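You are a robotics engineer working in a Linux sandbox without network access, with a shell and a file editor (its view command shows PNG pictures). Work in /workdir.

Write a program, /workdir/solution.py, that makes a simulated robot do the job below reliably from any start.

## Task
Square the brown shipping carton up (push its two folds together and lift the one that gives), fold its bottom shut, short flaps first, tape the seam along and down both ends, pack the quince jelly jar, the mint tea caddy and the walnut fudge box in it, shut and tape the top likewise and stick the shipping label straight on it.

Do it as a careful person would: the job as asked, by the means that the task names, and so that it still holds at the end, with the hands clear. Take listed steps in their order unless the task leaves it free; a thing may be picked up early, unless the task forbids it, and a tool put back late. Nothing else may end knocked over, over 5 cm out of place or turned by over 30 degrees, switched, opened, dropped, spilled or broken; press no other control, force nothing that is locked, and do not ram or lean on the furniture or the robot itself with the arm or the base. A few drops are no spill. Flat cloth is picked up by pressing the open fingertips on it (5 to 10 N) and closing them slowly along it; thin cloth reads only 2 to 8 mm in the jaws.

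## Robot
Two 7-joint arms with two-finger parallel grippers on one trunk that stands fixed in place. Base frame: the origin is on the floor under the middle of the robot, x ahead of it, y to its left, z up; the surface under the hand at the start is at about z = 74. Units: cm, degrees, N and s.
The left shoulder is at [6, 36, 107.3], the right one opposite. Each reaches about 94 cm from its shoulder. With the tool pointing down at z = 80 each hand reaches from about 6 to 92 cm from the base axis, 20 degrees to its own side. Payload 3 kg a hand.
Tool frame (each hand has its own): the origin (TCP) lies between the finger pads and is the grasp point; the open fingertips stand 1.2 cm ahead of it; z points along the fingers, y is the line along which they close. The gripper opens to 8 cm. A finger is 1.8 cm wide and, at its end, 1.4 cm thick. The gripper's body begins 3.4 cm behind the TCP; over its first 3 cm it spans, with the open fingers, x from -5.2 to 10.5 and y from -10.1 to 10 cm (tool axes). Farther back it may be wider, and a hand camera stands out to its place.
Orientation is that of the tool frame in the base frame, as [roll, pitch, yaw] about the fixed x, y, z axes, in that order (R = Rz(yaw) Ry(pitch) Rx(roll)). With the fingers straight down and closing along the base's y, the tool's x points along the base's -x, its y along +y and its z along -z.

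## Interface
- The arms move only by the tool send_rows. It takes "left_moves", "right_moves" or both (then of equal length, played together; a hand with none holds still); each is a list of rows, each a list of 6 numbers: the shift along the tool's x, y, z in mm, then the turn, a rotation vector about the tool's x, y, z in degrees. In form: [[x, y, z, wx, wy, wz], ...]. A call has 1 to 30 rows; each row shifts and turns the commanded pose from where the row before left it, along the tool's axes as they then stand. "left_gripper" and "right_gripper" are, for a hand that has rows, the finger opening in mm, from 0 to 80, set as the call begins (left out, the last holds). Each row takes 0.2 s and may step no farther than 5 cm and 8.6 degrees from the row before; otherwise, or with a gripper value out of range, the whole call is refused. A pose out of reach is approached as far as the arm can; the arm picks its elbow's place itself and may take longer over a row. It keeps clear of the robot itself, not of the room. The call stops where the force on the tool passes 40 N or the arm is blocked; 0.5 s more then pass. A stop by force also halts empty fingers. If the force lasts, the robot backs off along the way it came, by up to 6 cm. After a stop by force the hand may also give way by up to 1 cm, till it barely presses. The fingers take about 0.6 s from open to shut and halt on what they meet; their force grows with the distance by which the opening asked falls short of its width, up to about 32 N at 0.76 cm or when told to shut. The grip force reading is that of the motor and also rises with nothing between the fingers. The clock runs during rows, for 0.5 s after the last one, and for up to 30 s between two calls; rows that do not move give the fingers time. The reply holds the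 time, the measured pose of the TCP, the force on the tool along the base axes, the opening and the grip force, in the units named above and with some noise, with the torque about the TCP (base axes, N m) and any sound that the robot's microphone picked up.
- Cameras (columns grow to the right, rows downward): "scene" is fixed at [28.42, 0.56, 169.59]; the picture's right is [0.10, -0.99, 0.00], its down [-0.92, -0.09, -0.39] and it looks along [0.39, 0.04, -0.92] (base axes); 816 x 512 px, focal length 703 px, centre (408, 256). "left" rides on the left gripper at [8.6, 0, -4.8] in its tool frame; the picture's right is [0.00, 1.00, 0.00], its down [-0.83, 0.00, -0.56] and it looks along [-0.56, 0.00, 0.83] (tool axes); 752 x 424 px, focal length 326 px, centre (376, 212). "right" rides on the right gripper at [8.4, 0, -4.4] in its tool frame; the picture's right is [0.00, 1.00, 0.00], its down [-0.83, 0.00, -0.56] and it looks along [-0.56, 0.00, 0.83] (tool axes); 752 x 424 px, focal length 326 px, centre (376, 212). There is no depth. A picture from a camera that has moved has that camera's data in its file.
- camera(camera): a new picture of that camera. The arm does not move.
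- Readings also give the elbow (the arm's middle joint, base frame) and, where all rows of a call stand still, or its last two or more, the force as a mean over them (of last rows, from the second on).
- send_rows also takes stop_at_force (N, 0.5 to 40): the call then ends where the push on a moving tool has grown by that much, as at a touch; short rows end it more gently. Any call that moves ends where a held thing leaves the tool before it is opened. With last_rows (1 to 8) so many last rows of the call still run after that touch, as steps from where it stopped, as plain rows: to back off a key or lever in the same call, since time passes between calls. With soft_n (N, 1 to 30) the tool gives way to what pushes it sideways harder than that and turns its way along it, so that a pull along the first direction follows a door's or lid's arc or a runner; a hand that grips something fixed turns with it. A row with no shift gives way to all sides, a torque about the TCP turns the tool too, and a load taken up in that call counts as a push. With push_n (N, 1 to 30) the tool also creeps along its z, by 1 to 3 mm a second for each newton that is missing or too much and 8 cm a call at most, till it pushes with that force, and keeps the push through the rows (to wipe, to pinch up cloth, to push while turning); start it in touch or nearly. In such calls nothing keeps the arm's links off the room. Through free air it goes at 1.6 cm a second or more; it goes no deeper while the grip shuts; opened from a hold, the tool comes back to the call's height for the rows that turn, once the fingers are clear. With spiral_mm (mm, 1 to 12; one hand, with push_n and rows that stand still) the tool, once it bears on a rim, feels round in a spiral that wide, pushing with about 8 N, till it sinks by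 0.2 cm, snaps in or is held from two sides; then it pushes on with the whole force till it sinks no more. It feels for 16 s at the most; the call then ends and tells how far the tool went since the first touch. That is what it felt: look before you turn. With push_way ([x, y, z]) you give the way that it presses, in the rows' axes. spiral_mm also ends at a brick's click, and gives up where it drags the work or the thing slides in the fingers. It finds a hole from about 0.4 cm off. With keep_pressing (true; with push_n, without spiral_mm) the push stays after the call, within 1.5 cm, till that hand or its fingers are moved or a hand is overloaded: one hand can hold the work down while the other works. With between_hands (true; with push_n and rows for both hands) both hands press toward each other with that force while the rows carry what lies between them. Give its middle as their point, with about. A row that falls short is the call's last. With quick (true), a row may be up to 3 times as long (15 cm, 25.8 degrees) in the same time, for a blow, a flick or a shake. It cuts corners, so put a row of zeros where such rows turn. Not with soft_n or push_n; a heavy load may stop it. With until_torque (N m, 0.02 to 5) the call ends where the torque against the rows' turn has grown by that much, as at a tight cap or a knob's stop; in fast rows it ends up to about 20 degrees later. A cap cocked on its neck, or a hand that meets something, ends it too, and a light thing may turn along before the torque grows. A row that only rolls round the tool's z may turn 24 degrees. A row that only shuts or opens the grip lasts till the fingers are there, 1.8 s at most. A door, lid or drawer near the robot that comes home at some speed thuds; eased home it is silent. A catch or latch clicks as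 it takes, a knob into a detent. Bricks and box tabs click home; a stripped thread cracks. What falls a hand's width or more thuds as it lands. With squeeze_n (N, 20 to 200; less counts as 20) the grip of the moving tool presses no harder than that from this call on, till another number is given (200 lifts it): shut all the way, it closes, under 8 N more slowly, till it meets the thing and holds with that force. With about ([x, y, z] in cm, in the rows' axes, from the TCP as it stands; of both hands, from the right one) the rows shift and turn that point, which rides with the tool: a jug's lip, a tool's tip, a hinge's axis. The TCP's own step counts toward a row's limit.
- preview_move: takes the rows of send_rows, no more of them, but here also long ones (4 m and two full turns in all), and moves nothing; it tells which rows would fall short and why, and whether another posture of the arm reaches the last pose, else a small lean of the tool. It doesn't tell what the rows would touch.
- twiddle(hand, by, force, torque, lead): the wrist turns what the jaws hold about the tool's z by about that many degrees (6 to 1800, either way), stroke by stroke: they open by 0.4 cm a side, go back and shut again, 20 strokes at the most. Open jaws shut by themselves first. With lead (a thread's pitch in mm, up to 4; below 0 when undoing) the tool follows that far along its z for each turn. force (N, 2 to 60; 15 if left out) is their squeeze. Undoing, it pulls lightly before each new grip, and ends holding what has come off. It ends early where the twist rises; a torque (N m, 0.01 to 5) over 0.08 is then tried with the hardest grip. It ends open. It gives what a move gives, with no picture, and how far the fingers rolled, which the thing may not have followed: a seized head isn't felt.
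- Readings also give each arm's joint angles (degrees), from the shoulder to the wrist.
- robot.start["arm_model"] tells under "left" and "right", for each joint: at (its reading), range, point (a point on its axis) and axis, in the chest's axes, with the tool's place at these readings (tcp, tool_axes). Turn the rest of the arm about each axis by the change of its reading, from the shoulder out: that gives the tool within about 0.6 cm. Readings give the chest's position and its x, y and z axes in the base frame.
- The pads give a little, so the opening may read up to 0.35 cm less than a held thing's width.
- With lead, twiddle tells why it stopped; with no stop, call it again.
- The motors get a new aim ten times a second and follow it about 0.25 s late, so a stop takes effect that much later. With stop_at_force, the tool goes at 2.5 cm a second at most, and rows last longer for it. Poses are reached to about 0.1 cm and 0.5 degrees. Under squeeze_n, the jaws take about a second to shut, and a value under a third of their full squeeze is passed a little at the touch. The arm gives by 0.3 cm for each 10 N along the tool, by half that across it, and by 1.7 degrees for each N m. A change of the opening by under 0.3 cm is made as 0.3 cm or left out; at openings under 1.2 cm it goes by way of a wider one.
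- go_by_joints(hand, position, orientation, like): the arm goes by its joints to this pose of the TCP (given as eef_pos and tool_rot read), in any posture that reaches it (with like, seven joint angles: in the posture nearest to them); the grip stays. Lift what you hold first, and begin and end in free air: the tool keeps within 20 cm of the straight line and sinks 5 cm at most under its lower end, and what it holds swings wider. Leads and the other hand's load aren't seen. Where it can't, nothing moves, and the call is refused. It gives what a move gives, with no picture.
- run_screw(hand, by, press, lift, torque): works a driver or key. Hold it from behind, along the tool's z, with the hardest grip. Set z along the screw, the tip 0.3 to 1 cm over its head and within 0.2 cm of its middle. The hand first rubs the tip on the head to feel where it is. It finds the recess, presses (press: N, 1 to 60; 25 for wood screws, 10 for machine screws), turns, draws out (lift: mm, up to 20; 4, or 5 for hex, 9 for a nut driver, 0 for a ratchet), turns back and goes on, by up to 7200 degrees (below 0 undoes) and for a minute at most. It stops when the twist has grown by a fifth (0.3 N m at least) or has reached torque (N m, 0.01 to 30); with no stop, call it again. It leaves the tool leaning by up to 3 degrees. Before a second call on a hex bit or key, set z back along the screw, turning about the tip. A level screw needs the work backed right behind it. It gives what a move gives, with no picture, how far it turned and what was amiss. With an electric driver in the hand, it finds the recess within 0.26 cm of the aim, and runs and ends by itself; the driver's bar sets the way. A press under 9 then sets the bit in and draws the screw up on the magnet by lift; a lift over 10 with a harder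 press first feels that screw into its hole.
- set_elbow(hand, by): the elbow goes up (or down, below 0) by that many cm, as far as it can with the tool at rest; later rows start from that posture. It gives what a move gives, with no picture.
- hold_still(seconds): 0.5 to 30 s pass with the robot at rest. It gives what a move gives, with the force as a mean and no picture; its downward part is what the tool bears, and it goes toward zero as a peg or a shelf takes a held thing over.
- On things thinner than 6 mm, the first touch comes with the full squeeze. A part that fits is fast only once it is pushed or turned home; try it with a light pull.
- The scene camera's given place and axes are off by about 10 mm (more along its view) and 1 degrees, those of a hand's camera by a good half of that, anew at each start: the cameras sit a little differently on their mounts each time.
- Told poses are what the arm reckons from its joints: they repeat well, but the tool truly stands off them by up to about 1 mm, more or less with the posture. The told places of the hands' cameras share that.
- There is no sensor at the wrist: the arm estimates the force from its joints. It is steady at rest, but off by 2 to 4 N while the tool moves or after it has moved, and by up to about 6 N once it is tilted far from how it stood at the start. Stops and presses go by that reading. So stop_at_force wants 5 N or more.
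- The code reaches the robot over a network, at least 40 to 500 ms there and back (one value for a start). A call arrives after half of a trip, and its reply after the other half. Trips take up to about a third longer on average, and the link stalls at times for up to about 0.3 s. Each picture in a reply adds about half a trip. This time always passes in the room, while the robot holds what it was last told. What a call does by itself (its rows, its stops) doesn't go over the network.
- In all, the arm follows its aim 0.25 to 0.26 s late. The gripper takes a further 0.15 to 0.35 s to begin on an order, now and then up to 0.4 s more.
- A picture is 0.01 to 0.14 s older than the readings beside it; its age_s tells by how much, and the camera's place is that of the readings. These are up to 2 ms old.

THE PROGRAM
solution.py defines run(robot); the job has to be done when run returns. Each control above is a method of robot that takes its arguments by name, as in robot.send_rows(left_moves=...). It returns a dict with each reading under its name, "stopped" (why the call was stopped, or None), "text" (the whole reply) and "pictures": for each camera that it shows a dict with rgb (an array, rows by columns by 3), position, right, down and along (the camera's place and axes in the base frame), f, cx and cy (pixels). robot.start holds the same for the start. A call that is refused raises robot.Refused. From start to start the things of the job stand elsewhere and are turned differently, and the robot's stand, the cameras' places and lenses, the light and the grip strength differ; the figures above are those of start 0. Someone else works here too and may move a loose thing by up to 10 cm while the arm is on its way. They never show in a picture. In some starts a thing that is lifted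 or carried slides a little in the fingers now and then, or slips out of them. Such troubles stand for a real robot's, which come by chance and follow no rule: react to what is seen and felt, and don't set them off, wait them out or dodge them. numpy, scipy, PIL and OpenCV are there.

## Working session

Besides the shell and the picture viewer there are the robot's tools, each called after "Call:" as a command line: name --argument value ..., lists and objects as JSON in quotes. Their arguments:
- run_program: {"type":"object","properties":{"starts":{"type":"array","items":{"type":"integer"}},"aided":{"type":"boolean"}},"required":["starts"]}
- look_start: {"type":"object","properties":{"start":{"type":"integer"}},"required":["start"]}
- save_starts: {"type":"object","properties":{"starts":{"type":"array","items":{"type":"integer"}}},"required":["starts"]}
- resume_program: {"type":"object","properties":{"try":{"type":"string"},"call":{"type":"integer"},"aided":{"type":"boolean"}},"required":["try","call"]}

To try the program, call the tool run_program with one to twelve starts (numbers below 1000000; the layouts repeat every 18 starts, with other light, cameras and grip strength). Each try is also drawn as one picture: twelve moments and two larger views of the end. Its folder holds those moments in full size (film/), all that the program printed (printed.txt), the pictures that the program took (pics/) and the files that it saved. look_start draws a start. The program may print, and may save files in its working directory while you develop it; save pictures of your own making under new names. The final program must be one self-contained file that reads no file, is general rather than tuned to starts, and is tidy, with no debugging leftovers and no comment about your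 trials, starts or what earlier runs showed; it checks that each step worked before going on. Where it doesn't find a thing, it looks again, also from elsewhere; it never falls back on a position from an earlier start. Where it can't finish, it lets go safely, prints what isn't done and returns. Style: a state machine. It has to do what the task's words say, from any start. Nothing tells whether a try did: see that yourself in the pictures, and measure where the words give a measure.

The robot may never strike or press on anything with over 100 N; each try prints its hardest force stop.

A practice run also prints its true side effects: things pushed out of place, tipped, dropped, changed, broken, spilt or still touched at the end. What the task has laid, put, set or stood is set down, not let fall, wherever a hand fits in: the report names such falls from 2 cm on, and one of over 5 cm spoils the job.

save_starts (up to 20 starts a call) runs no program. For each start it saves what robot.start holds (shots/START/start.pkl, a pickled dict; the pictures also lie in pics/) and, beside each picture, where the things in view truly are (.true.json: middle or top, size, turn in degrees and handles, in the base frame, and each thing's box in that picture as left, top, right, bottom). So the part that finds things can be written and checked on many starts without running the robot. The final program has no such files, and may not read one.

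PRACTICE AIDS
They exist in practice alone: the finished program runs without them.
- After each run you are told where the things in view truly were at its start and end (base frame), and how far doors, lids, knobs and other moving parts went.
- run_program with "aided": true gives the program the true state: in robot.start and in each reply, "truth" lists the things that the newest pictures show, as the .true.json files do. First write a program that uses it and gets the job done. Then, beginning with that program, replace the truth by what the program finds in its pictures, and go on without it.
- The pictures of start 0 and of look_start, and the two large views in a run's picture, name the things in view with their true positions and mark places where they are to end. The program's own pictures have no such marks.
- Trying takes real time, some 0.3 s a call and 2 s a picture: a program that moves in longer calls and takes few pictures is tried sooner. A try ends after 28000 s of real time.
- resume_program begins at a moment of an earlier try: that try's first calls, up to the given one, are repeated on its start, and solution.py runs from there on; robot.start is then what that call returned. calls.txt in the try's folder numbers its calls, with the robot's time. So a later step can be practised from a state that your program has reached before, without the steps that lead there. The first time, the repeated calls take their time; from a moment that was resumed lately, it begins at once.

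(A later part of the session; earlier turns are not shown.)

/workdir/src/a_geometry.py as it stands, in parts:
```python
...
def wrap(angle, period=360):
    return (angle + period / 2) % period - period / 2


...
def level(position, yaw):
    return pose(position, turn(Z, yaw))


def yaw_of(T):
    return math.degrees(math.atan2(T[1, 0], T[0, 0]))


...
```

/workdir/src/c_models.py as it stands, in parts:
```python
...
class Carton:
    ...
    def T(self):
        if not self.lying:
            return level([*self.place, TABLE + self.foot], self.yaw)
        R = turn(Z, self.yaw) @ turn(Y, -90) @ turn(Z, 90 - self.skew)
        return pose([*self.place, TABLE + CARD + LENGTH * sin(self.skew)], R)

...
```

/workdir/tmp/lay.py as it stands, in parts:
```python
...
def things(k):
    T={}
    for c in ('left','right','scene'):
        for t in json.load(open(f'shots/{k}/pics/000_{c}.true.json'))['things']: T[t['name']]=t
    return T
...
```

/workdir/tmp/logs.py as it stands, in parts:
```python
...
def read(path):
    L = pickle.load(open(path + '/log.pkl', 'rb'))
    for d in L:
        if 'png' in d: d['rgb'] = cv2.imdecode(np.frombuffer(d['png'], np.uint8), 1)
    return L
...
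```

```bash
cd /workdir && cat src/g_job.py
```

```text
# ---------------------------------------------------------------- the job

STEPS = ['squaring the carton', 'shutting the bottom', 'taping the bottom', 'packing the gifts', 'shutting the top',
         'taping the top', 'sticking the label on']
VISITS = 7


class Job:
    """The state machine. A state looks, acts on what is still to do, and names the state to follow."""

    def __init__(self, robot):
        self.arms = Arms(robot)
        self.mounts = both(lambda side: np.eye(4))
        self.things, self.views = {}, []
        self.carton = self.edge = self.site = self.heading = self.held = None
        self.packed, self.done = [], set()
        self.visit = 0

    @property
    def end(self):
        return 'top' if 'taping the bottom' in self.done else 'bottom'

    # ------------------------------------------------------------ looking

    def look(self, **poses):
        twisted = [hand for hand in poses if self.arms.twisted(hand)]
        if twisted:
            self.arms.park(*twisted)
        self.arms.move(**poses, spin=7, rest=1, grip=80)
        self.arms.aim.update({hand: self.arms.at(hand) for hand in poses})
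        return [self.snap(hand) for hand in poses]

    def snap(self, hand):
        return View(hand, self.arms.picture(hand), self.mounts[hand])

    def see_carton(self, *hands):
        """Brings the carton's model up to date, from other places too if one look does not do."""
        centre, self.views = self.carton.T[:3, 3], []
        for offset in LOOKS:
            eyes = both(lambda side: np.maximum(centre + offset * [1, side, 1], [0, -99, 113]))
            self.views += self.look(**{hand: sight(eyes[hand], centre) for hand in hands or HANDS})
            found = find_carton(self.views, self.carton)
            if found:
                self.carton = found
                return found
        raise Setback('the carton is not where it can be seen')

    def see_thing(self, name, hand, hover):
        """Finds a thing from the pose that hover gives for it, and follows it if it has been moved."""
        for attempt in range(4):
            guess = self.things[name]
            views = self.look(**{hand: hover(guess)})
            found = find_thing(name, views, guess)
            for offset in LOOKS:
                if found is None:
                    views += self.look(**{hand: sight(guess[:3, 3] + offset * [1, .4 * HANDS[hand], 1.2], guess[:3, 3])})
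                    found = find_thing(name, views, guess)
            if found is None:
                break
            self.things[name] = found
            if len(views) == 1 and np.max(np.divide(apart(found, guess), (1.5, 8))) < 1:
                return found
        raise Setback(f'the {name} is not where it can be seen')

    def survey(self):
        self.arms.park(*HANDS)
        views = []
        for eye, target, (heading,) in (np.split(view, (3, 6)) for view in SURVEY):
            eye = eye + self.visit * np.array([1.5, -1, -1])
            views += self.look(**both(lambda side: sight(eye * [1, side, 1], target * [1, side, 1], heading * side)))
        self.mounts, matches = calibrate(views)
        if matches < 150:
            raise Setback('the pictures show too little to calibrate the cameras')
        for view in views:
            view.T = view.told @ self.mounts[view.hand]
        self.edge, self.carton = find_edge(views), find_flat_carton(views)
        self.things = {name: find_thing(name, views) for name in BULK}
        missing = [name for name, found in {'table': self.edge, 'carton': self.carton, **self.things}.items() if found is None]
        if missing:
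            raise Setback('not seen: ' + ', '.join(missing))
        self.site = np.array([max(59.5, self.edge + 12.5), self.carton.place[1]])
        self.heading = np.interp(self.site[0], (62, 68), (0, -20))
        return 'lay_out'

    # ------------------------------------------------------------ squaring and turning the carton

    def lay_out(self):
        """Slides the flat carton to where the hands have room at its folds."""
        carton = self.see_carton()
        if carton.skew > 45:
            return 'stand_up'
        F = level([*carton.place, TABLE], carton.yaw)
        slide, room = best_slide(F, self.things, self.edge)
        if fold_room(F, self.things) > min(room, 1.5) - .3 * (self.visit + 1):
            return 'square'
        press = F @ pose([0, -1, 3.6], DOWN)
        self.arms.move(right=shifted(press, 12 * Z))
        self.arms.move(right=press, step=2)
        if not self.arms.nudge('right', -2.4 * Z, step=.4, stop_at_force=6):
            raise Setback('the fingers did not meet the flat carton')
        self.arms.nudge('right', -.6 * Z)
        self.arms.nudge('right', slide + .4 * unit(slide), step=.7)
        self.arms.nudge('right', 16 * Z, step=3)
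        self.carton.place += slide[:2]
        return 'lay_out'

    def square(self):
        """Pushes the folds together, lifts the one that gives and bends the walls past square, so that they stay."""
        arms, F = self.arms, level([*self.carton.place, TABLE], self.carton.yaw)

        def beside(y, z):
            return both(lambda side: F @ pose([min(side, 0), side * y, z], SIDEWAYS))

        arms.move(**beside(20.1, 17), grip=FOLD_OPENING)
        arms.move(**beside(20.1, 4), step=1.5)
        if arms.move(**beside(20.1, 1.4), step=.4, stop_at_force=12):
            raise Setback('a finger came down on something')
        if not arms.move(**beside(17.3, 1.4), step=.2, stop_at_force=6):
            raise Setback('the fingers did not meet the folds')
        high, low = (local(F, arms.aim[hand][:3, 3])[1] for hand in HANDS)
        for angles, step in (((2, 3, 5, 7, 10), .25), ((16, 24, 35, 45, 52), .6), ((57, 62, 67, 72, 76, 80, 83, 87), .5)):
            arms.move(left=[rising_fold_pose(F, high, a) for a in angles],
                      right=[resting_fold_pose(F, low, a) for a in angles], step=step, spin=3)
        arms.nudge('right', F[:3, :3] @ [0, -3, 2], step=1)
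        arms.nudge('right', F[:3, :3] @ [0, -2, 26], step=3)
        arms.park('right')
        arms.move(left=[rising_fold_pose(F, high, a) for a in sweep(87, 135)], step=.7)
        arms.wait(11)
        arms.move(left=[shifted(rising_fold_pose(F, high, a), [0, .2, .3]) for a in sweep(125, 87)], step=.8)
        arms.nudge('left', F[:3, :3] @ [0, 2, 1], step=.5)
        arms.nudge('left', F[:3, :3] @ [0, 3, 9], step=2)
        self.carton = self.carton.changed(place=apply(F, [0, low + 11.5 + drift(87), 0])[:2], skew=90.)
        return 'check_square'

    def check_square(self):
        skew = self.see_carton().skew
        if skew < 45:
            return 'lay_out'
        if abs(skew - 90) > 14:
            raise Setback('the walls do not stay square')
        return 'stand_up'

    def stand_up(self):
        """Pinches a long flap of the lying carton and swings the end that faces the robot to the top."""
        carton = self.carton if self.visit == 0 and self.end == 'bottom' else self.see_carton()
        if not carton.lying:
            return 'fold_short_flaps' if self.end == 'bottom' else 'spread_flaps'
        arms, goal = self.arms, carton.changed(place=self.site.copy(), yaw=90 + self.heading, lying=False)
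        grip = pose([8.4, WIDTH + .15, 11.5], turn(Y, 45) @ DOWN)
        back = carton.T @ grip @ pose(-9 * Z)
        arms.park('right')
        arms.move(left=[lifted(back, 110), back], spin=6, grip=55)
        arms.move(left=carton.T @ grip, step=1)
        self.pinch('left')
        way = [carton.grounded(blend(carton.T, goal.T, max(0, k - 2) / 22), min(2.5, .5 + k / 2)) for k in range(25)]
        self.carton = goal
        arms.move(left=[T @ grip for T in way])
        arms.move(left=goal.T @ grip, step=.3)
        arms.grip('left', 30)
        arms.move(left=goal.T @ grip @ pose(-7 * Z), step=1.5)
        arms.move(left=lifted(arms.aim['left'], 112))
        self.done.add('squaring the carton')
        return 'fold_short_flaps' if self.end == 'bottom' else 'spread_flaps'

    def pinch(self, hand):
        if not .1 < self.arms.grip(hand, 0, squeeze_n=200) < 1:
            raise Setback('the fingers missed the flap')

    def stands_at(self, yaw):
        carton = self.carton
        return np.linalg.norm(carton.place - self.site) < 2.5 and abs(wrap(carton.yaw - self.heading - yaw, 180)) < 8

    def swing(self, yaw):
        """Pinches a long flap and slides the standing carton to the work site, turned to this yaw."""
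        goal = self.carton.changed(place=self.site.copy(), yaw=self.heading + yaw)
        middle = blend(self.carton.T, goal.T, .5)
        hand = 'left' if abs(yaw_of(middle) - self.heading) < 100 else 'right'
        grip = pose([0, WIDTH + .15, LONG_HINGE + 6], turn(Z, 0 if hand == 'left' else 180) @ DOWN)
        self.arms.park(*(other for other in HANDS if other != hand))
        self.arms.move(**{hand: shifted(self.carton.T @ grip, 7 * Z)}, grip=55)
        self.arms.move(**{hand: self.carton.T @ grip}, step=1.5)
        self.pinch(hand)
        way = [blend(self.carton.T, goal.T, k / 12) @ grip for k in range(1, 13)]
        self.carton = goal
        self.arms.move(**{hand: way}, step=.8, spin=4)
        self.arms.grip(hand, 30)
        self.arms.nudge(hand, 9 * Z, step=2)

    def tip_over(self):
        """Takes the carton between both hands and lays it on an end, its open side toward the robot."""
        arms, carton = self.arms, self.carton
        goal = carton.changed(place=self.site + [2.5, 0], yaw=self.heading, lying=True, taped=[False, True], flaps=carton.flaps[::-1].copy())
        goal.flaps[:, ::2] = goal.flaps[:, 2::-2]
        C, E = carton.T, goal.T @ pose([0, 0, 0], turn(Y, 180))
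        arms.move(**both(lambda side: shifted(clamp_pose(C, side, 11), 9 * Z)), spin=6, grip=50)
        arms.move(**both(lambda side: clamp_pose(C, side, 9.5)), step=1.5)
        arms.move(**both(lambda side: clamp_pose(C, side, 7.6)), step=.2)
        way = [carton.grounded(blend(C, E, k / 18), min(1.2, .5 + .3 * k)) for k in range(19)]
        self.carton = goal
        arms.move(**both(lambda side: [clamp_pose(T, side, 7.6) for T in way]))
        arms.move(**both(lambda side: clamp_pose(E, side, 7.6)), step=.2)
        arms.move(**both(lambda side: clamp_pose(E, side, 11)), step=.5)
        arms.move(**both(lambda side: shifted(clamp_pose(E, side, 14), 12 * Z)))
        arms.park(*HANDS)
        return 'stand_up'

    # ------------------------------------------------------------ flaps

    def bend(self, place, first, last, lift=9):
        """Comes down beside flaps at the first angles, holds them at the last so that the creases set, and leaves."""
        def path(shares):
            return {hand: [place(side, first[hand] + share * (last[hand] - first[hand])) for share in shares]
                    for hand, side in HANDS.items() if hand in first}

        self.arms.move(**{hand: shifted(T, lift * Z) for hand, (T,) in path([0]).items()}, grip=80)
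        self.arms.move(**path([0]), step=2)
        self.arms.move(**path(np.linspace(0, 1, 13)[1:]), step=.45, spin=3)
        self.arms.wait(11)
        self.arms.move(**path(np.linspace(1, .5, 6)[1:]), step=.55, spin=3)
        self.arms.move(**{hand: lifted(self.arms.aim[hand], self.carton.T[2, 3] + 19) for hand in first}, step=2)

    def fold_short_flaps(self):
        self.see_carton()
        if self.carton.lying:
            return 'stand_up'
        if self.end == 'bottom':
            self.carton = self.carton.facing(self.heading + 60)
        flaps, tall = self.carton.flaps[0], 'caddy' in self.packed
        todo = [hand for hand, angle, least in zip(HANDS, flaps[::2], (45 if tall else 80, 80)) if angle < least]
        if not todo:
            return 'fold_long_flaps'
        if not self.stands_at(90):
            self.swing(90)
            return 'fold_short_flaps'
        C, last = self.carton.T, dict(left=100 if tall else 143, right=143)
        first = {hand: min(0, angle) - 20 for hand, angle in zip(HANDS, flaps[::2]) if hand in todo}
        self.bend(lambda side, angle: short_flap_pose(C, side, angle), first, last)
        flaps[::2] = [.6 * last[hand] for hand in HANDS]
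        return 'fold_short_flaps'

    def fold_long_flaps(self):
        if self.visit:
            self.see_carton()
        yaw = 180 if 'caddy' in self.packed else 0
        if min(self.carton.flaps[0, 1::2]) > 36:
            self.done.add('shutting the ' + self.end)
            self.carton = self.carton.facing(self.heading)
            return 'take_gun'
        if not self.stands_at(yaw) and max(abs(self.carton.flaps[0, 1::2])) < 15:
            self.swing(yaw)
            return 'fold_long_flaps'
        carton = self.carton.facing(self.heading)
        if carton.flaps[0, 2] < 80:
            self.trap_near_flap(carton.T)
        else:
            self.bend(lambda side, angle: long_flap_pose(carton.T, side, angle), both(lambda side: -20), both(lambda side: 95), 8)
        self.carton.flaps[0, 1::2] = 57
        return 'fold_long_flaps'

    def trap_near_flap(self, C):
        """Folds the long flaps while the near short flap, which would spring up in their way, is held down."""
        arms = self.arms

        def fold(side, angle):
            return long_flap_pose(C, side, angle, x=4 * (side < 0))

        start = dict(left=short_flap_pose(C, -1, 45, y=2.5), right=fold(-1, -20))
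        arms.move(**{hand: shifted(T, 9 * Z) for hand, T in start.items()}, grip=80)
        arms.move(**start, step=1.5)
        arms.move(left=[short_flap_pose(C, -1, a, y=2.5) for a in sweep(55, 97)], step=.4)
        arms.move(right=[fold(-1, a) for a in sweep(-10, 55)], step=.4)
        arms.nudge('left', 13 * Z, step=1.5)
        arms.move(left=shifted(fold(1, -20), 8 * Z))
        arms.move(left=fold(1, -20), step=1.5)
        arms.move(left=[fold(1, a) for a in sweep(-10, 55)], step=.4)
        arms.move(**both(lambda side: [fold(side, a) for a in sweep(65, 95)]), step=.4)
        arms.wait(11)
        arms.move(**both(lambda side: [fold(side, a) for a in sweep(85, 35)]), step=.55)
        arms.move(**both(lambda side: shifted(fold(side, 35), 9 * Z)), step=2)

    def spread_flaps(self):
        """Bends the long flaps outward, to let the hand into the carton."""
        if self.see_carton().lying:
            return 'stand_up'
        self.carton = self.carton.facing(self.heading + 45)
        flaps = self.carton.flaps[0]
        if max(flaps[1::2]) < -55:
            return 'pick_gift'
        if not self.stands_at(0) and max(abs(flaps[1::2])) < 15:
            self.swing(0)
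            return 'spread_flaps'
        C = self.carton.T
        self.bend(lambda side, angle: spreading_pose(C, side, angle), both(lambda side: 20), both(lambda side: -125), 7)
        flaps[1::2] = -75
        return 'spread_flaps'

    def raise_flaps(self):
        """Brings the long flaps upright again."""
        if self.visit:
            self.see_carton()
        arms, C, flaps = self.arms, self.carton.T, self.carton.flaps[0]
        angles = {side: flaps[2 - side] for side in HANDS.values()}
        if min(angles.values()) > -12:
            return 'fold_short_flaps'
        arms.move(**both(lambda side: shifted(raising_pose(C, side, angles[side], 1.8), 7 * Z)), grip=80)
        arms.move(**both(lambda side: raising_pose(C, side, angles[side], 1.8)), step=1.5)
        arms.move(**both(lambda side: [raising_pose(C, side, a) for a in np.linspace(angles[side], -3, 8)]), step=.5, spin=3)
        arms.move(**both(lambda side: long_flap_pose(C, side, 15 + 5 * self.visit, lean=20)), step=.5, spin=3)
        arms.wait(10)
        arms.move(**both(lambda side: long_flap_pose(C, side, -20)), step=.5)
        arms.move(**both(lambda side: shifted(long_flap_pose(C, side, -20), 9 * Z)))
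        flaps[1::2] = -2
        return 'raise_flaps'

    # ------------------------------------------------------------ tape

    def take_gun(self):
        arms = self.arms
        arms.park('left')
        grip = self.see_thing('gun', 'right', lambda T: shifted(T @ GUN_GRIP, 16 * Z)) @ GUN_GRIP
        arms.move(right=shifted(grip, 7 * Z), step=2, grip=50)
        if arms.move(right=grip, step=.5, stop_at_force=12):
            raise Setback('the fingers came down on the gun')
        if not 1.8 < arms.grip('right', 0, squeeze_n=200) < 2.7:
            raise Setback('the fingers missed the handle')
        self.held, self.gun_place = 'gun', grip
        arms.move(right=[shifted(grip, z * Z) for z in (1, 3.5, 7.5, 14)])
        arms.move(right=GUN_CARRY, spin=7, rest=2)
        return 'tape'

    def tape(self):
        """Runs one strip up the far end, along the seam and down the near end."""
        arms = self.arms
        arms.move(right=GUN_CARRY, spin=7, rest=2)
        roller = find_roller(self.snap('right'))
        if roller is None:
            return 'return_gun'
        self.see_carton('left')
        C = self.carton.T
        ahead = C[:3, 0]

        def gun(x, z, lean):
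            return gun_pose(C, roller, x, z, lean)

        arms.move(left=seam_hold_pose(C, -8, 16, 35), grip=80)
        arms.move(left=seam_hold_pose(C, -8, 7, 35), step=.6)
        arms.move(left=seam_hold_pose(C, -8, 6.2, 35), step=.3, rest=2, grip=40)
        arms.move(left=seam_hold_pose(C, -8, 4.5, 35), step=.3)
        arms.move(right=gun(14.5, 9, -10))
        arms.move(right=gun(14.5, .65, -10), step=1.5)
        arms.move(right=gun(11.7, .65, -10), step=.3, rest=2)
        arms.move(right=[gun(11.7, 4.6, -10), gun(12.9, 5.2, -10), gun(12.7, 7.6, -10), gun(10.4, 7.6, -6)], step=.35, spin=1)
        arms.move(right=gun(10.4, 4.5, -6), step=.2, stop_at_force=6)
        arms.move(left=seam_hold_pose(C, -8, 4.7, 35), step=.3)
        arms.stroke('right', -10.4 * ahead, -Z, 9)
        arms.nudge('left', 4 * Z - 2 * ahead, step=.6)
        arms.park('left')
        arms.stroke('right', -10.7 * ahead, -Z, 9)
        arms.nudge('right', 1.2 * Z, step=.4)
        arms.move(right=gun(-12, 7.5, 45), step=.6, spin=4)
        arms.move(left=seam_hold_pose(C, 4.7, 13, 0), grip=60)
        arms.move(left=seam_hold_pose(C, 4.7, 6, 0), step=1)
        arms.move(left=seam_hold_pose(C, 4.7, 4.6, 0), step=.3)
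        arms.move(right=[gun(-14, 6, 65), gun(-13.6, 4.4, 75)], step=.6, spin=4)
        arms.stroke('right', 0 * Z, ahead, 7, lead_in=9)
        arms.stroke('right', -2.9 * Z, ahead, 7, step=.25, lead_in=0)
        arms.nudge('right', -2 * ahead, step=.6)
        arms.nudge('left', 9 * Z, step=2)
        arms.park('left')
        arms.move(right=[gun(-15, 8, 60), gun(-12, 14, 20)], spin=5)
        self.carton.flaps[0], self.carton.taped[0] = 90, True
        return 'return_gun'

    def return_gun(self):
        arms, place = self.arms, self.gun_place @ pose([1, 0, 0])
        arms.move(right=GUN_CARRY)
        arms.move(right=shifted(place, 14 * Z))
        arms.move(right=shifted(place, 4 * Z), step=2)
        arms.move(right=shifted(place, -.6 * Z), step=.3, stop_at_force=9)
        arms.grip('right', 45)
        self.held, self.things['gun'] = None, place @ np.linalg.inv(GUN_GRIP)
        arms.nudge('right', 14 * Z, step=2)
        arms.park('right')
        return 'check_tape'

    def check_tape(self):
        carton = self.see_carton()
        carton.taped[0] = min(carton.flaps[0, 1::2]) > 80 and is_taped(self.views, carton)
        if not carton.taped[0]:
            return 'fold_long_flaps'
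        bottom = self.end == 'bottom'
        self.done.add('taping the ' + self.end)
        return 'tip_over' if bottom else 'take_label'

    # ------------------------------------------------------------ gifts

    def pick_gift(self):
        waiting = [name for name in GIFTS if name not in self.packed]
        if not waiting:
            self.done.add('packing the gifts')
            return 'raise_flaps'
        arms, name = self.arms, waiting[0]
        berth = BERTHS[name]
        hold = pose(np.add(berth.grip, BOARD * Z), gift_tool(name))

        def grip_of(T):
            yaw = wrap(yaw_of(T), 180) if name == 'fudge' else yaw_of(self.things['gift board'])
            return level(T[:3, 3], yaw) @ hold

        grip = grip_of(self.see_thing(name, 'left', lambda T: shifted(grip_of(T), 10 * Z)))
        arms.move(left=shifted(grip, 4.5 * Z), step=2, grip=10 * berth.width + 16)
        if arms.move(left=grip, step=.5, stop_at_force=10):
            raise Setback(f'the fingers came down on the {name}')
        if abs(arms.grip('left', 0, squeeze_n=20) - berth.width) > .6:
            raise Setback(f'the fingers missed the {name}')
        self.held, self.gift_place = name, grip
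        arms.move(left=lifted(grip, TABLE + 19.5 + berth.grip[2]), step=2)
        return 'put_gift'

    def put_gift(self):
        arms, name = self.arms, self.held
        berth = BERTHS[name]
        floor = self.see_carton('right').T @ pose(-LID * Z)
        way = [floor @ pose(point, gift_tool(name)) for point in berth.way]
        above = lifted(way[0], TABLE + 19.5 + berth.grip[2])
        arms.move(left=above, step=2, spin=5)
        arms.move(left=way, step=.5, stop_at_force=12)
        if arms.at('left')[2, 3] > way[-1][2, 3] + 2:
            arms.move(left=lifted(arms.aim['left'], above[2, 3]), step=1.5)
            raise Setback(f'the {name} met something on its way down')
        arms.grip('left', 10 * arms.width('left') + 9)
        self.held = None
        del self.things[name]
        arms.move(left=way[-2::-1] + [above], step=1)
        self.packed.append(name)
        return 'check_gift'

    def check_gift(self):
        self.see_carton()
        return 'pick_gift'

    # ------------------------------------------------------------ label

    def take_label(self):
        """Pinches the end of the label that stands out from the feeder and peels it off."""
        arms = self.arms
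        arms.park('left')
        end = pose([-LABEL[0], 0, LABEL[2]])
        L = self.see_thing('label', 'right', lambda T: T @ end @ pose(14 * Z, DOWN)) @ end
        arms.jump('right', label_pose(L, -3, 14, 52), LABEL_JOINTS)
        arms.move(right=label_pose(L, -2, 0, 52), step=1.5, grip=26)
        arms.move(right=label_pose(L, 1.5, 0, 52), step=.5)
        arms.move(right=label_pose(L, 1.6, 1, 52), step=.25, rest=4, grip=0, squeeze_n=200)
        self.held = 'label'
        arms.move(right=[label_pose(L, x, z, 52) for x, z in ((3, 4), (5, 8))], step=.5)
        arms.move(right=label_pose(L, 4, 14, 52), step=1)
        return 'stick_label'

    def stick_label(self):
        """Lets the label's free end touch down on the right long flap and lays the rest down behind it."""
        arms = self.arms
        F = self.see_carton('left').T @ pose([0, -3.7, LID])
        arms.move(right=label_pose(F, -2.4, 12, 62), step=1.5)
        arms.move(right=[label_pose(F, *at) for at in ((-2.4, 6.5, 62), (-2.6, 5.2, 62), (-3.2, 3.8, 60), (-3.6, 2.6, 54), (-3.8, 2, 48))],
                  step=.4, spin=2)
        arms.grip('right', 12)
        self.held = None
        arms.move(right=[label_pose(F, x, z, 48) for x, z in ((-8, 2), (-10, 5))], step=.3)
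        arms.move(right=label_pose(F, -10, 18, 48))
        arms.jump('right', PARK['right'], EASY_JOINTS['right'])
        return 'smooth_label'

    def smooth_label(self):
        arms = self.arms
        carton = self.see_carton()
        label = find_stuck_label(self.views, carton)
        if label is None:
            return 'take_label'
        arms.park('right')
        for opening in (0, 42):
            arms.move(left=label @ pose([4.8, 0, 6], DOWN), grip=opening)
            arms.move(left=label @ pose([4.8, 0, 2.2], DOWN), step=1)
            arms.move(left=label @ pose([4.8, 0, .6], DOWN), step=.2, stop_at_force=6)
            arms.stroke('left', -9.6 * label[:3, 0], -Z, 7)
            arms.nudge('left', 5 * Z, step=1.5)
        arms.nudge('left', 12 * Z)
        return 'check_label'

    def check_label(self):
        carton = self.see_carton()
        label = find_stuck_label(self.views, carton)
        if label is not None and abs(wrap(yaw_of(label) - carton.yaw, 180)) < 8:
            self.done.add('sticking the label on')
        return None

    # ------------------------------------------------------------ setbacks

    def recover(self, state):
        """Brings the hands up out of the work and names the state to go on with."""
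        arms = self.arms
        carrier = None if self.held is None else 'left' if self.held in GIFTS else 'right'
        if self.held in ('gun', *GIFTS) and arms.width(carrier) < 1.5:
            state, self.held, carrier = 'take_gun' if self.held == 'gun' else 'pick_gift', None, None
        arms.settle()
        for hand in HANDS:
            if hand != carrier:
                arms.grip(hand, max(30, 10 * arms.width(hand) + 6))
            T = arms.aim[hand] @ pose(-1.5 * Z * (hand != carrier))
            arms.move(**{hand: [T, lifted(T, max(T[2, 3], 110))]}, step=1.5)
        arms.park(*(hand for hand in HANDS if hand != carrier))
        return {'square': 'check_square', 'tape': 'return_gun', 'tip_over': 'stand_up'}.get(state, state)

    def let_go(self):
        """Puts back what a hand still holds and clears the work."""
        if self.held == 'gun':
            self.return_gun()
        elif self.held in GIFTS:
            self.arms.move(left=lifted(self.gift_place, self.arms.aim['left'][2, 3]), step=2)
            self.arms.move(left=self.gift_place, step=.5, stop_at_force=10)
            self.arms.grip('left', 75)
            self.arms.nudge('left', 15 * Z, step=2)
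        self.arms.park(*HANDS)


def run(robot):
    job, state, visits, trouble = Job(robot), 'survey', collections.Counter(), None
    while state:
        stage = state, job.end, len(job.packed)
        job.visit = visits[stage]
        visits[stage] += 1
        if job.visit == VISITS:
            break
        try:
            state = getattr(job, state)()
        except Setback as setback:
            trouble = setback
            for attempt in range(3):
                with contextlib.suppress(Setback):
                    state = job.recover(state)
                    break
    with contextlib.suppress(Setback):
        job.let_go()
    undone = [step for step in STEPS if step not in job.done]
    print(f'Not done: {", ".join(undone)}. Last trouble: {trouble}.' if undone else 'The carton is packed, taped and labelled.')
```

```bash
cd /workdir && cat build.py dev/truth.py dev/trace.py dev/aided.py tmp/mock.py tmp/mockall.sh tmp/vis.py tmp/logs.py tmp/mont.py
```

```text
"""python3 build.py final|aided|shadow [extra files] [--resume RUN CALL] [--until STATE[:END]]"""
import sys, glob, re, pickle
mode = sys.argv[1]; args = sys.argv[2:]
s = ''.join(open(f).read() for f in sorted(glob.glob('/workdir/src/*.py')))
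if mode != 'final':
    names = sorted(set(re.findall(r"(?:return|else|state = |: )\s*'([a-z_]+)'", s)) & set(re.findall(r'    def (\w+)\(self\):', s)) | {'survey', 'recover'})
    s += '\nSTATES_DEV = %r\n' % names + open('/workdir/dev/truth.py').read() + open('/workdir/dev/trace.py').read() + open(f'/workdir/dev/{mode}.py').read()
    for a in args:
        if a.endswith('.py'): s += open(a).read()
    if '--until' in args:
        st, _, end = args[args.index('--until') + 1].partition(':')
        s += f"\n_u = Job.{st}\nJob.{st} = lambda self: None if {end!r} in ('', self.end) else _u(self)\n"
    if '--resume' in args:
        run, call = args[args.index('--resume') + 1:][:2]
        name, state = pickle.load(open(f'/workdir/runs/{run}/log.pkl', 'rb'))['saves'][int(call)]
        s += f"""
_state = pickle.loads({pickle.dumps(state, 2)!r})
def _resume(self):
    self.arms.wait(.5); self.arms.settle(); vars(self).update(_state); NCALL[0] += {call}
    c = self.carton; self.carton = Carton([0, 0], 0, True); vars(self.carton).update(c)
    return {name!r}
Job.survey = _resume
_Arms = Arms.__init__
def _ai(self, robot):
    self.robot, self.sounds = robot, []; self.reading = robot.hold_still(seconds=.5); self.settle()
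Arms.__init__ = _ai
"""
open('/workdir/solution.py', 'w').write(s)
print(mode, len(s.split('\n')), 'lines')


# ---- dev: truth -> models
CN = 'brown shipping carton'
TN = {'jar': 'quince jelly jar', 'caddy': 'mint tea caddy', 'fudge': 'walnut fudge box', 'gun': 'red tape gun', 'label': 'shipping label',
      'mailing board': 'mailing board', 'gift board': 'gift board'}
def merged(views):
    return {t['name']: t for v in views for t in v.truth or []}
def true_thing(name, T):
    t = T.get(TN[name])
    if not t: return None
    return level([*t['centre'][:2], TABLE], wrap(t['yaw'] + {'gun': 0, 'label': 90, 'mailing board': 90}.get(name, -90)))
def true_K(T):
    g = lambda n: T.get((CN + ' ' + n).strip())
    al = [180 - g(n)['now'] if n[0] == 'b' else g(n)['now'] for n in ('left wall', 'right wall', 'back wall') if g(n)]
    al = float(np.mean(al)) if al else 90.
    d = np.array([-cos(al), sin(al), 0]); n = np.array([sin(al), cos(al), 0])
    W = {'front': -7.5 * d - .175 * Y, 'back': 7.5 * d + .175 * Y, 'left': 11 * X + .175 * n, 'right': -11 * X - .175 * n}
    P, Q, F = [], [], {}
    for w, p in W.items():
        t = g('' if w == 'front' else w + ' wall')
        if t: P.append(p); Q.append(t['centre'])
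        for e, s in (('top', 1), ('bottom', -1)):
            t = g(f'{w} {e} flap')
            if t: P.append(p + Z * s * (5.1 if w in ('front', 'back') else 4.7)); Q.append(t['pivot']); F[w, s] = t['now']
    if len(P) < 3: return None
    P, Q = np.array(P), np.array(Q, float)
    R = Rotation.align_vectors(Q - Q.mean(0), P - P.mean(0))[0].as_matrix()
    return pose(Q.mean(0) - R @ P.mean(0), R), al, F
def true_carton(T, guess):
    k = true_K(T)
    if k is None: return None
    K, al, F = k; best = None
    for sx, sy in itertools.product((1, -1), repeat=2):
        sz = sx * sy; R = K[:3, :3] * [sx, sy, sz]; skew = al if sx * sy < 0 else 180 - al
        for lying in (False, True):
            M = R @ turn(Z, skew - 90) @ turn(Y, 90) if lying else R
            if M[2, 2] < cos(9): continue
            c = guess.changed(place=K[:2, 3].copy(), yaw=yaw_of(M), lying=lying, skew=skew)
            for e, s in enumerate((sz, -sz)):
                for i, w in enumerate((('left', 'right')[sx < 0], ('back', 'front')[sy < 0], ('right', 'left')[sx < 0], ('front', 'back')[sy < 0])):
                    if (w, s) in F: c.flaps[e, i] = F[w, s]
            c.top_first = sz > 0; c.height = K[2, 3]
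            cost = abs(wrap(c.yaw - guess.yaw))
            if best is None or cost < best[0]: best = cost, c
def true_roller(T, tool):
    g = T.get(TN['gun'])
    if not g: return None
    c, h = local(tool, g['centre']), local(tool, g['handles'][0])
    return ROLLER + [c[0] + 3.1, 0, c[2] + (c[2] - h[2]) * 14.6 / 9.4]
def show(c):
    if c is None: return 'None'
    return '%s %.1f,%.1f y%.1f s%.0f %s/%s' % ('LY' if c.lying else 'ST', *c.place, c.yaw, c.skew, *(','.join('%.0f' % a for a in f) for f in c.flaps))


# ---- dev: logging
import pickle, sys, time
LOG = dict(pictures=[], finds=[]); TRACE = open('trace.txt', 'w'); JOB = []
def note(*a): print(*a, file=TRACE, flush=True)
def fmt(v, n=1): return ','.join(f'%.{n}f' % x for x in v)
_call, _snap, _init = Arms.call, Job.snap, Job.__init__
NCALL = [0]
def call(self, control, **a):
    n = len(self.sounds); NCALL[0] += 1
    try: s = _call(self, control, **a)
    except Setback as e:
        note('   REFUSED', control, e); raise
    r = self.reading; f = sys._getframe(1)
    while f.f_back and not isinstance(f.f_locals.get('self'), Job): f = f.f_back
    hands = [h for h in HANDS if h + '_moves' in a or a.get('hand') == h] or HANDS
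    note(' #%d %.0fs %s:%d' % (NCALL[0], r['t'], f.f_code.co_name, f.f_lineno), 'JUMP' * (control == 'go_by_joints'), *[f"{h[0].upper()} {fmt(r[h + '_eef_pos'])} F{fmt(r[h + '_ft_force'], 0)} w{r[h + '_grip_width']:.2f} q{fmt(r[h + '_joint angles'], 0)} e{r[h + '_elbow'][1]:.0f}" for h in hands],
         *self.sounds[n:], 'STOP ' + s[:150] if s else '', *[l[:140] for l in r['text'].split('\n') if 'reach' in l or 'short' in l])
    return s
def snap(self, hand):
    r = self.arms.robot.camera(camera=hand); p = r['pictures'][hand]; NCALL[0] += 1
    v = View(hand, p, self.mounts[hand]); v.truth = r.get('truth'); v.tool = self.arms.at(hand); v.index = len(LOG['pictures'])
    LOG['pictures'].append(dict({k: x for k, x in p.items() if k != 'rgb'}, hand=hand, truth=v.truth, tool=v.tool, width=self.arms.width(hand), state=STATE[0], call=NCALL[0],
                                other=self.arms.at('left' if hand == 'right' else 'right')))
    return v
def init(self, robot):
    _init(self, robot); JOB[:] = [self]
Arms.call, Job.snap, Job.__init__ = call, snap, init
STATE = ['']
def dump():
    j = JOB[0]; LOG['mounts'] = j.mounts
    pickle.dump(LOG, open('log.pkl', 'wb'))
def plain(x): return dict(vars(x)) if isinstance(x, Carton) else x
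SAVES = {}
def traced(name):
    f = getattr(Job, name)
    def g(self, *a):
        if name != 'recover':
            STATE[0] = name
            SAVES[NCALL[0]] = name, copy.deepcopy({k: plain(v) for k, v in vars(self).items() if k not in ('arms', 'views')})
            LOG['saves'] = SAVES
        note('==', name, self.visit, 'after call', NCALL[0])
        try: return f(self, *a)
        except Setback as e:
            note('!! SETBACK', name, str(e)[:200]); print('!', name, '#%d' % NCALL[0], str(e)[:90]); raise
        finally: dump()
    setattr(Job, name, g)
for _n in STATES_DEV: traced(_n)


# ---- dev: truth in place of vision
def logged(kind, views, guess, out, text):
    LOG['finds'].append(dict(kind=kind, views=[v.index for v in views], guess=plain(guess), out=plain(out), state=STATE[0])); note('   >', kind, text)
    return out
def find_carton(views, guess):
    c = true_carton(merged(views), guess); return logged('carton', views, guess, c, show(c) + '   (guess ' + show(guess) + ')')
def find_flat_carton(views): return find_carton(views, Carton([0, 0], 0, True, 2))
def find_edge(views): return true_carton(merged(views), Carton([0, 0], 0, True, 2)).place[0] - 18
def find_thing(name, views, guess=None):
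    T = true_thing(name, merged(views)); return logged(name, views, guess, T, T is not None and '%s y%.0f' % (fmt(T[:2, 3]), yaw_of(T)))
def find_roller(view):
    r = true_roller(merged([view]), view.tool); return logged('roller', [view], None, r, r is not None and fmt(r))
def is_taped(views, carton): return logged('tape', views, carton, True, '')
def find_stuck_label(views, carton):
    t = merged(views).get(TN['label']); T = None
    if t and abs(local(carton.T, t['centre'])[2] - LID) < 1: T = level(t['centre'], carton.yaw + wrap(t['yaw'] + 90 - carton.yaw, 180))
    return logged('stuck', views, carton, T, T is not None and fmt(local(carton.T, T[:3, 3])) + ' y%.1f' % (yaw_of(T) - carton.yaw))
"""Kinematic mock: reach and clearances over the layouts."""
import sys, json, glob, os, pickle
os.chdir('/workdir/tmp')
K = {}; exec(open('/workdir/dev/kin.py').read(), K)
for f in sorted(glob.glob('/workdir/src/*.py')): exec(compile(open(f).read(), f, 'exec'))
exec(open('/workdir/dev/truth.py').read())
ARM = dict(left=K['LA'], right=K['RA'])
def wrist_points():
    return np.array([[5.5 * cos(a), 5.5 * sin(a), z] for a in range(0, 360, 30) for z in (-10, -14, -18, -22, -26)])
class Fake:
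    class Refused(Exception): pass
    def __init__(s, n):
        s.T = {}
        for f in glob.glob(f'/workdir/shots/{n}/pics/*.true.json'): s.T.update({t['name']: t for t in json.load(open(f))['things']})
        s.q = {h: EASY_JOINTS[h].copy() for h in HANDS}; s.cmd = dict(PARK); s.w = dict(left=8., right=8.); s.t = 0; s.bad = {}; s.calls = 0; s.pics = 0
        for h in HANDS: s.q[h] = ARM[h].ik(PARK[h], s.q[h], pull=.2)[0]
        s.start = s.reply()
    def reply(s, stopped=None):
        r = dict(t=s.t, stopped=stopped, text='')
        for h in HANDS:
            r.update({h + '_eef_pos': s.cmd[h][:3, 3], h + '_tool_rot': Rotation.from_matrix(s.cmd[h][:3, :3]).as_euler('xyz', degrees=True), h + '_ft_force': [0, 0, 0], h + '_grip_width': s.w[h], h + '_joint angles': s.q[h]})
        return r
    def where(s):
        f = sys._getframe(2)
        while f.f_back and not isinstance(f.f_locals.get('self'), Job): f = f.f_back
        s.job = f.f_locals['self']; return f.f_code.co_name, f.f_lineno
    def flag(s, at, what, v):
        k = (at[0], s.job.end[0] * (at[0] == 'tape') + (s.job.held or '' if 'gift' in at[0] else ''), what); s.bad[k] = max(s.bad.get(k, (-99, 0)), (round(float(v), 1), at[1]))
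    def send_rows(s, **a):
        at = s.where(); s.calls += 1; job = s.job
        for h in HANDS:
            rows = a.get(h + '_moves')
            if not rows: continue
            assert 1 <= len(rows) <= 30
            g = a.get(h + '_gripper')
            if g is not None:
                s.w[h] = g / 10
                if g == 0: s.w[h] = {'pinch': .35, 'take_gun': 2.2, 'pick_gift': BERTHS[[n for n in GIFTS if n not in job.packed][0]].width if len(job.packed) < 3 else 0}.get(at[0], 0)
            if 'stop_at_force' in a and at[0] in ('square', 'lay_out') and a['stop_at_force'] == 6: rows = rows[:4]
            last = s.cmd[h]
            for i, r in enumerate(rows):
                assert np.linalg.norm(r[:3]) <= 50 and np.linalg.norm(r[3:]) <= 8.6, r
                s.cmd[h] = s.cmd[h] @ pose(np.array(r[:3]) / 10, Rotation.from_rotvec(r[3:], degrees=True).as_matrix())
                if np.max(np.divide(apart(last, s.cmd[h]), (2.5, 6))) < 1 and i < len(rows) - 1: continue
                last = s.cmd[h]
                s.q[h], e = ARM[h].ik(s.cmd[h], s.q[h], 20, .2)
                if e[0] > .4 or e[1] > 1.5:
                    s.flag(at, h[0] + ' reach', max(e[0], e[1] / 3))
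                    q2, e2 = ARM[h].ik(s.cmd[h], EASY_JOINTS[h], 60, .2)
                    if e2[0] + e2[1] / 3 < e[0] + e[1] / 3 - .3: s.q[h] = q2; s.flag(at, h[0] + ' posture', 0)
                ey = ARM[h].fk(s.q[h])[1][:, 1].max()
                if job.site is None: continue
                if ey + 7 > job.site[1] + 63.5: s.flag(at, 'wall', ey + 7 - job.site[1] - 63.5)
                if s.cmd[h][2, 3] < 108:
                    P = apply(s.cmd[h], np.vstack([hand_points(round(s.w[h], 1)), wrist_points()]))
                    for n, T in job.things.items():
                        if n == job.held or (at[0] in ('take_gun', 'return_gun') and n == 'gun') or (at[0] == 'take_label' and n == 'label') or (at[0] == 'pick_gift' and n == [m for m in GIFTS if m not in job.packed][0]): continue
                        if job.held == 'gun' and h == 'right' and at[0] == 'tape': P2 = np.vstack([P, apply(s.cmd[h] @ np.linalg.inv(GUN_GRIP), np.vstack([lattice(b[0], b[1], (1.2, 7)) for b in BULK['gun']]))])
                        else: P2 = P
                        c = clearance(P2, {n: T})
                        if c < .8: s.flag(at, h[0] + ' ' + n, -c)
                    leaf = (P[:, 0] - (s.cx + 22) - (P[:, 2] - 74) * .25)[abs(P[:, 1] - job.site[1]) < 19]
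                    if len(leaf) and leaf.max() > -1: s.flag(at, h[0] + ' leaflet', leaf.max())
            s.t += .2 * len(rows) * (1 if 'left_moves' not in a or h == 'left' else 0)
        s.t += .7
        return s.reply('changed by' if a.get('stop_at_force') in (6, 9) else None)
    def hold_still(s, seconds): s.t += seconds; return s.reply()
    def go_by_joints(s, hand, position, orientation, like):
        at = s.where(); s.cmd[hand] = pose(position, Rotation.from_euler('xyz', orientation, degrees=True).as_matrix())
        s.q[hand], e = ARM[hand].ik(s.cmd[hand], like, 80, .1); s.t += 4
        if e[0] > .4 or e[1] > 1.5: s.flag(at, 'jump', max(e[0], e[1] / 3))
        return s.reply()
import functools
hand_points = functools.lru_cache(None)(hand_points)
def things_of(T):
    T0 = Fake(0).T; out = {n: true_thing(n, T) for n in BULK}
    for group in (('gift board', 'fudge', 'jar', 'caddy'), ('mailing board', 'gun', 'label')):
        ref = [n for n in group if out[n] is not None][0]
        for n in group:
            if out[n] is None: out[n] = out[ref] @ np.linalg.inv(true_thing(ref, T0)) @ true_thing(n, T0)
    return out
def go(n):
    R = Fake(n); g = globals(); TH = things_of(R.T)
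    if os.environ.get('SHOW'): print({k: [round(x) for x in (*v[:2, 3], yaw_of(v))] for k, v in TH.items() if 'board' not in k})
    flat = true_carton(R.T, Carton([0, 0], 0, True, 2)) or Carton(np.add(R.T[CN]['centre'][:2], [0, -7.5]), 0, True, 2); R.cx = flat.place[0]
    def snap(self, hand): R.pics += 1; return View(hand, dict(rgb=np.zeros((4, 4, 3)), f=1, cx=1, cy=1, position=X, along=Z, right=X))
    Job.snap = snap
    g.update(calibrate=lambda v: (both(lambda s: np.eye(4)), 999), find_edge=lambda v: R.cx - 18, find_flat_carton=lambda v: flat, find_carton=lambda v, c: c,
             find_thing=lambda name, v, guess=None: TH[name] if guess is None else guess, find_roller=lambda v: ROLLER, is_taped=lambda v, c: True,
             find_stuck_label=lambda v, c: c.T @ pose([0, -3.7, LID]), print=lambda *a: None)
    run(R); del g['print']
    j = R.job
    print(n, 'site', np.round(j.site, 1), '', len(j.done), '; '.join(f"{k[0]}{':' + k[1] if k[1] else ''} {k[2]} {v[0]}@{v[1]}" for k, v in R.bad.items()), flush=True)
for n in sys.argv[1:]: go(int(n))
cd /workdir; (python3 -W ignore tmp/mock.py 0 1 2 3 4 5 6 7 8 > tmp/o1.txt 2>&1 & python3 -W ignore tmp/mock.py 9 10 11 12 13 14 15 16 17 > tmp/o2.txt 2>&1; wait); cat tmp/o1.txt tmp/o2.txt
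import sys, time; sys.path.insert(0,'/workdir/tmp')
from logs import *
import glob
for f in sorted(glob.glob('/workdir/src/[a-c]*.py')): exec(open(f).read())
MM=pickle.load(open('/workdir/tmp/mounts.pkl','rb'))
def ortho(v,F,rx,ry,k,step=1):
    A,B=np.meshgrid(np.arange(*rx,1/k),np.arange(*ry,1/k))
    uv=v.project(apply(F,np.dstack([A,B,0*A]))).astype(np.float32)
    im=cv2.remap(v.rgb,uv[...,0],uv[...,1],cv2.INTER_CUBIC)
    im=np.uint8(255*(im/255)**.75)
    for x in range(math.ceil(rx[0]),math.ceil(rx[1])):
        for y in range(math.ceil(ry[0]),math.ceil(ry[1])):
            if x%step==0 and y%step==0: cv2.circle(im,(int((x-rx[0])*k),int((y-ry[0])*k)),1 if x%5 or y%5 else 2,(0,255,255) if x or y else (255,0,255),-1)
    return im
import pickle, cv2, numpy as np, glob
def read(path):
    L = pickle.load(open(path + '/log.pkl', 'rb'))
    for d in L:
        if 'png' in d: d['rgb'] = cv2.imdecode(np.frombuffer(d['png'], np.uint8), 1)
    return L
def sheet(ims, cols, scale, out='/workdir/tmp/m.png', labels=None):
    ims = [cv2.resize(i, None, fx=scale, fy=scale, interpolation=cv2.INTER_AREA if scale < 1 else cv2.INTER_CUBIC)[:, :, ::-1].copy() for i in ims]
    h = max(i.shape[0] for i in ims); w = max(i.shape[1] for i in ims)
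    M = np.zeros((h * -(-len(ims) // cols), w * cols, 3), np.uint8)
    for k, i in enumerate(ims):
        if labels: cv2.putText(i, str(labels[k]), (3, 12), 0, .42, (0, 255, 255))
        M[k // cols * h:k // cols * h + i.shape[0], k % cols * w:k % cols * w + i.shape[1]] = i
    cv2.imwrite(out, M)
import sys
from PIL import Image, ImageDraw
def mont(files,out,cols=3,scale=1.0,labels=None):
    ims=[Image.open(f).convert('RGB') for f in files]
    w,h=ims[0].size; w=int(w*scale);h=int(h*scale)
    rows=(len(ims)+cols-1)//cols
    M=Image.new('RGB',(w*cols,h*rows))
    for i,im in enumerate(ims):
        im=im.resize((w,h),Image.LANCZOS)
        ImageDraw.Draw(im).text((3,3),labels[i] if labels else files[i],fill=(255,255,0))
        M.paste(im,((i%cols)*w,(i//cols)*h))
    M.save(out)
if __name__=='__main__':
    mont(sys.argv[4:],sys.argv[1],int(sys.argv[2]),float(sys.argv[3]))
```

View /workdir/start0/pics/000_scene.png

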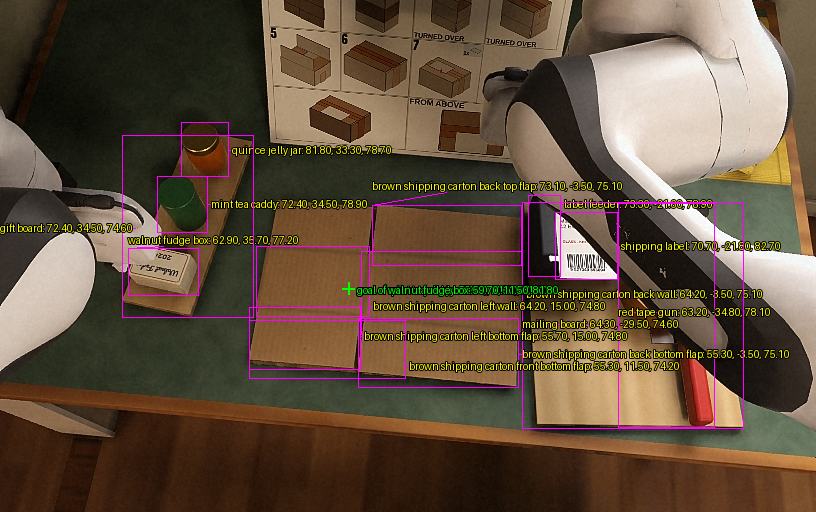

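```bash
cd /workdir && python3 - <<'E'
import re
p='src/g_job.py'; s=open(p).read()
s=s.replace("""            yaw = wrap(yaw_of(T), 180) if name == 'fudge' else yaw_of(self.things['gift board'])
            return level(T[:3, 3], yaw) @ hold""","""            return level(T[:3, 3], wrap(yaw_of(T if name == 'fudge' else self.things['gift board']), 180)) @ hold""")
open(p,'w').write(s)
E
SHOW=1 bash tmp/mockall.sh
```

```text
{'label': [71, -22, 4], 'gun': [63, -35, 4], 'jar': [82, 33, -7], 'caddy': [72, 34, -7], 'fudge': [63, 36, -7]}
0 site [59.5  4. ]  7 pick_gift l caddy -0.8@413; tape:t r leaflet -1.0@352
{'label': [79, -34, -5], 'gun': [70, -45, -5], 'jar': [59, 23, 177], 'caddy': [68, 23, 177], 'fudge': [78, 22, 177]}
1 site [63.7 -6. ]  7 square r label 0.1@124; square l caddy -0.7@118; square r mailing board 0.2@120
{'label': [79, -35, -8], 'gun': [69, -46, -8], 'jar': [81, 21, -21], 'caddy': [72, 25, -21], 'fudge': [63, 28, -21]}
2 site [63.7 -6. ]  7 
{'label': [73, -30, -10], 'gun': [63, -41, -10], 'jar': [55, 26, -173], 'caddy': [64, 27, -173], 'fudge': [74, 28, -173]}
3 site [59.5 -1. ]  7 square r label -0.4@124; square l jar -0.6@120; square l caddy -0.0@118; square r mailing board 0.2@120; pick_gift l caddy -0.8@413; tape:t r leaflet -1.0@352
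{'label': [73, -23, 4], 'gun': [66, -36, 4], 'jar': [54, 30, -170], 'caddy': [64, 31, -170], 'fudge': [73, 33, -170]}
4 site [59.5  4. ]  7 square r label 0.3@117; square l gift board -0.8@118; square l jar 0.3@118; square l caddy 0.2@118; square r mailing board 0.2@118; tape:t r leaflet -1.0@352
{'label': [77, -31, 2], 'gun': [69, -44, 2], 'jar': [62, 23, -173], 'caddy': [71, 24, -173], 'fudge': [81, 25, -173]}
5 site [63.7 -6. ]  7 square r label 0.3@117; square l jar -0.6@118; square r mailing board 0.2@120; pick_gift l caddy -0.8@413
{'label': [78, -35, 0], 'gun': [69, -47, 0], 'jar': [60, 26, 169], 'caddy': [69, 24, 169], 'fudge': [79, 22, 169]}
6 site [63.7 -6. ]  7 pick_gift l caddy -0.8@413
{'label': [70, -37, 6], 'gun': [63, -51, 6], 'jar': [56, 24, 155], 'caddy': [64, 20, 155], 'fudge': [73, 16, 155]}
7 site [ 59.5 -11. ]  7 tape:b r reach 0.4@372; pick_gift l caddy -0.8@413; tape:t r leaflet -1.0@352; tape:t wall 1.5@359
{'label': [72, -28, 0], 'gun': [64, -41, 0], 'jar': [71, 28, 6], 'caddy': [61, 27, 6], 'fudge': [52, 26, 6]}
8 site [59.5 -1. ]  7 square r label 0.2@117; square l caddy -0.5@118; square r mailing board 0.2@120; tape:t r leaflet -1.0@352
{'label': [73, -24, 1], 'gun': [65, -37, 1], 'jar': [54, 35, 172], 'caddy': [64, 33, 172], 'fudge': [73, 32, 172]}
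9 site [59.5  4. ]  7 tape:t r leaflet -1.0@352
{'label': [70, -28, -1], 'gun': [62, -40, -1], 'jar': [54, 27, 177], 'caddy': [63, 27, 177], 'fudge': [73, 26, 177]}
10 site [59.5 -1. ]  7 square r label 0.0@124; square l jar 0.0@118; square l caddy 0.2@118; square r mailing board 0.2@118; pick_gift l caddy -0.7@413; tape:t r leaflet -1.0@352
{'label': [78, -32, 6], 'gun': [70, -45, 6], 'jar': [59, 27, 169], 'caddy': [69, 25, 169], 'fudge': [78, 23, 169]}
11 site [63.7 -6. ]  7 pick_gift l caddy -0.8@413
{'label': [72, -34, -4], 'gun': [63, -46, -4], 'jar': [55, 24, -178], 'caddy': [64, 24, -178], 'fudge': [74, 24, -178]}
12 site [59.5 -6. ]  7 square l jar -0.2@118; square l caddy -0.4@118; tape:t r leaflet -1.0@352
{'label': [79, -34, 3], 'gun': [71, -46, 3], 'jar': [77, 20, -14], 'caddy': [68, 23, -13], 'fudge': [59, 25, -14]}
13 site [63.7 -6. ]  7 pick_gift l caddy -0.7@413
{'label': [78, -38, -4], 'gun': [69, -50, -4], 'jar': [60, 20, -180], 'caddy': [69, 20, -180], 'fudge': [79, 20, -180]}
14 site [ 63.7 -11. ]  7 square l caddy 0.2@118; square r label -0.7@118
{'label': [84, -34, -5], 'gun': [74, -45, -5], 'jar': [62, 26, 166], 'caddy': [71, 24, 166], 'fudge': [80, 22, 166]}
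15 site [68.7 -6. ]  7 square r label -0.6@124; square r mailing board 0.2@120; tape:b l reach 1.7@370; tape:b l posture 0.0@365; tip_over l reach 5.5@205; tip_over l posture 0.0@206; stand_up wall 0.0@159; pick_gift l caddy -0.8@413; look l reach 1.4@31; look l posture 0.0@31; look wall 0.4@30; tape:t l reach 0.9@370; tape:t l posture 0.0@371; smooth_label l reach 0.9@485; smooth_label l posture 0.0@485
{'label': [84, -29, -1], 'gun': [75, -41, -1], 'jar': [64, 33, 163], 'caddy': [73, 30, 163], 'fudge': [82, 27, 163]}
16 site [68.7 -1. ]  7 tip_over l reach 6.3@205; tip_over l posture 0.0@206
{'label': [81, -18, -2], 'gun': [72, -31, -2], 'jar': [80, 35, -11], 'caddy': [71, 37, -11], 'fudge': [62, 39, -11]}
17 site [68.7  9. ]  7 lay_out r reach 1.3@103; lay_out r posture 0.0@100; square r label 0.1@124; square l caddy 0.2@118; square r mailing board 0.2@118; tip_over l reach 5.2@205; tip_over l posture 0.0@205; pick_gift l caddy -0.8@413; swing r reach 4.8@182; swing r posture 0.0@182; pinch r reach 2.0@168
```

```bash
cd /workdir && python3 build.py aided
```

```text
aided 1172 lines
```

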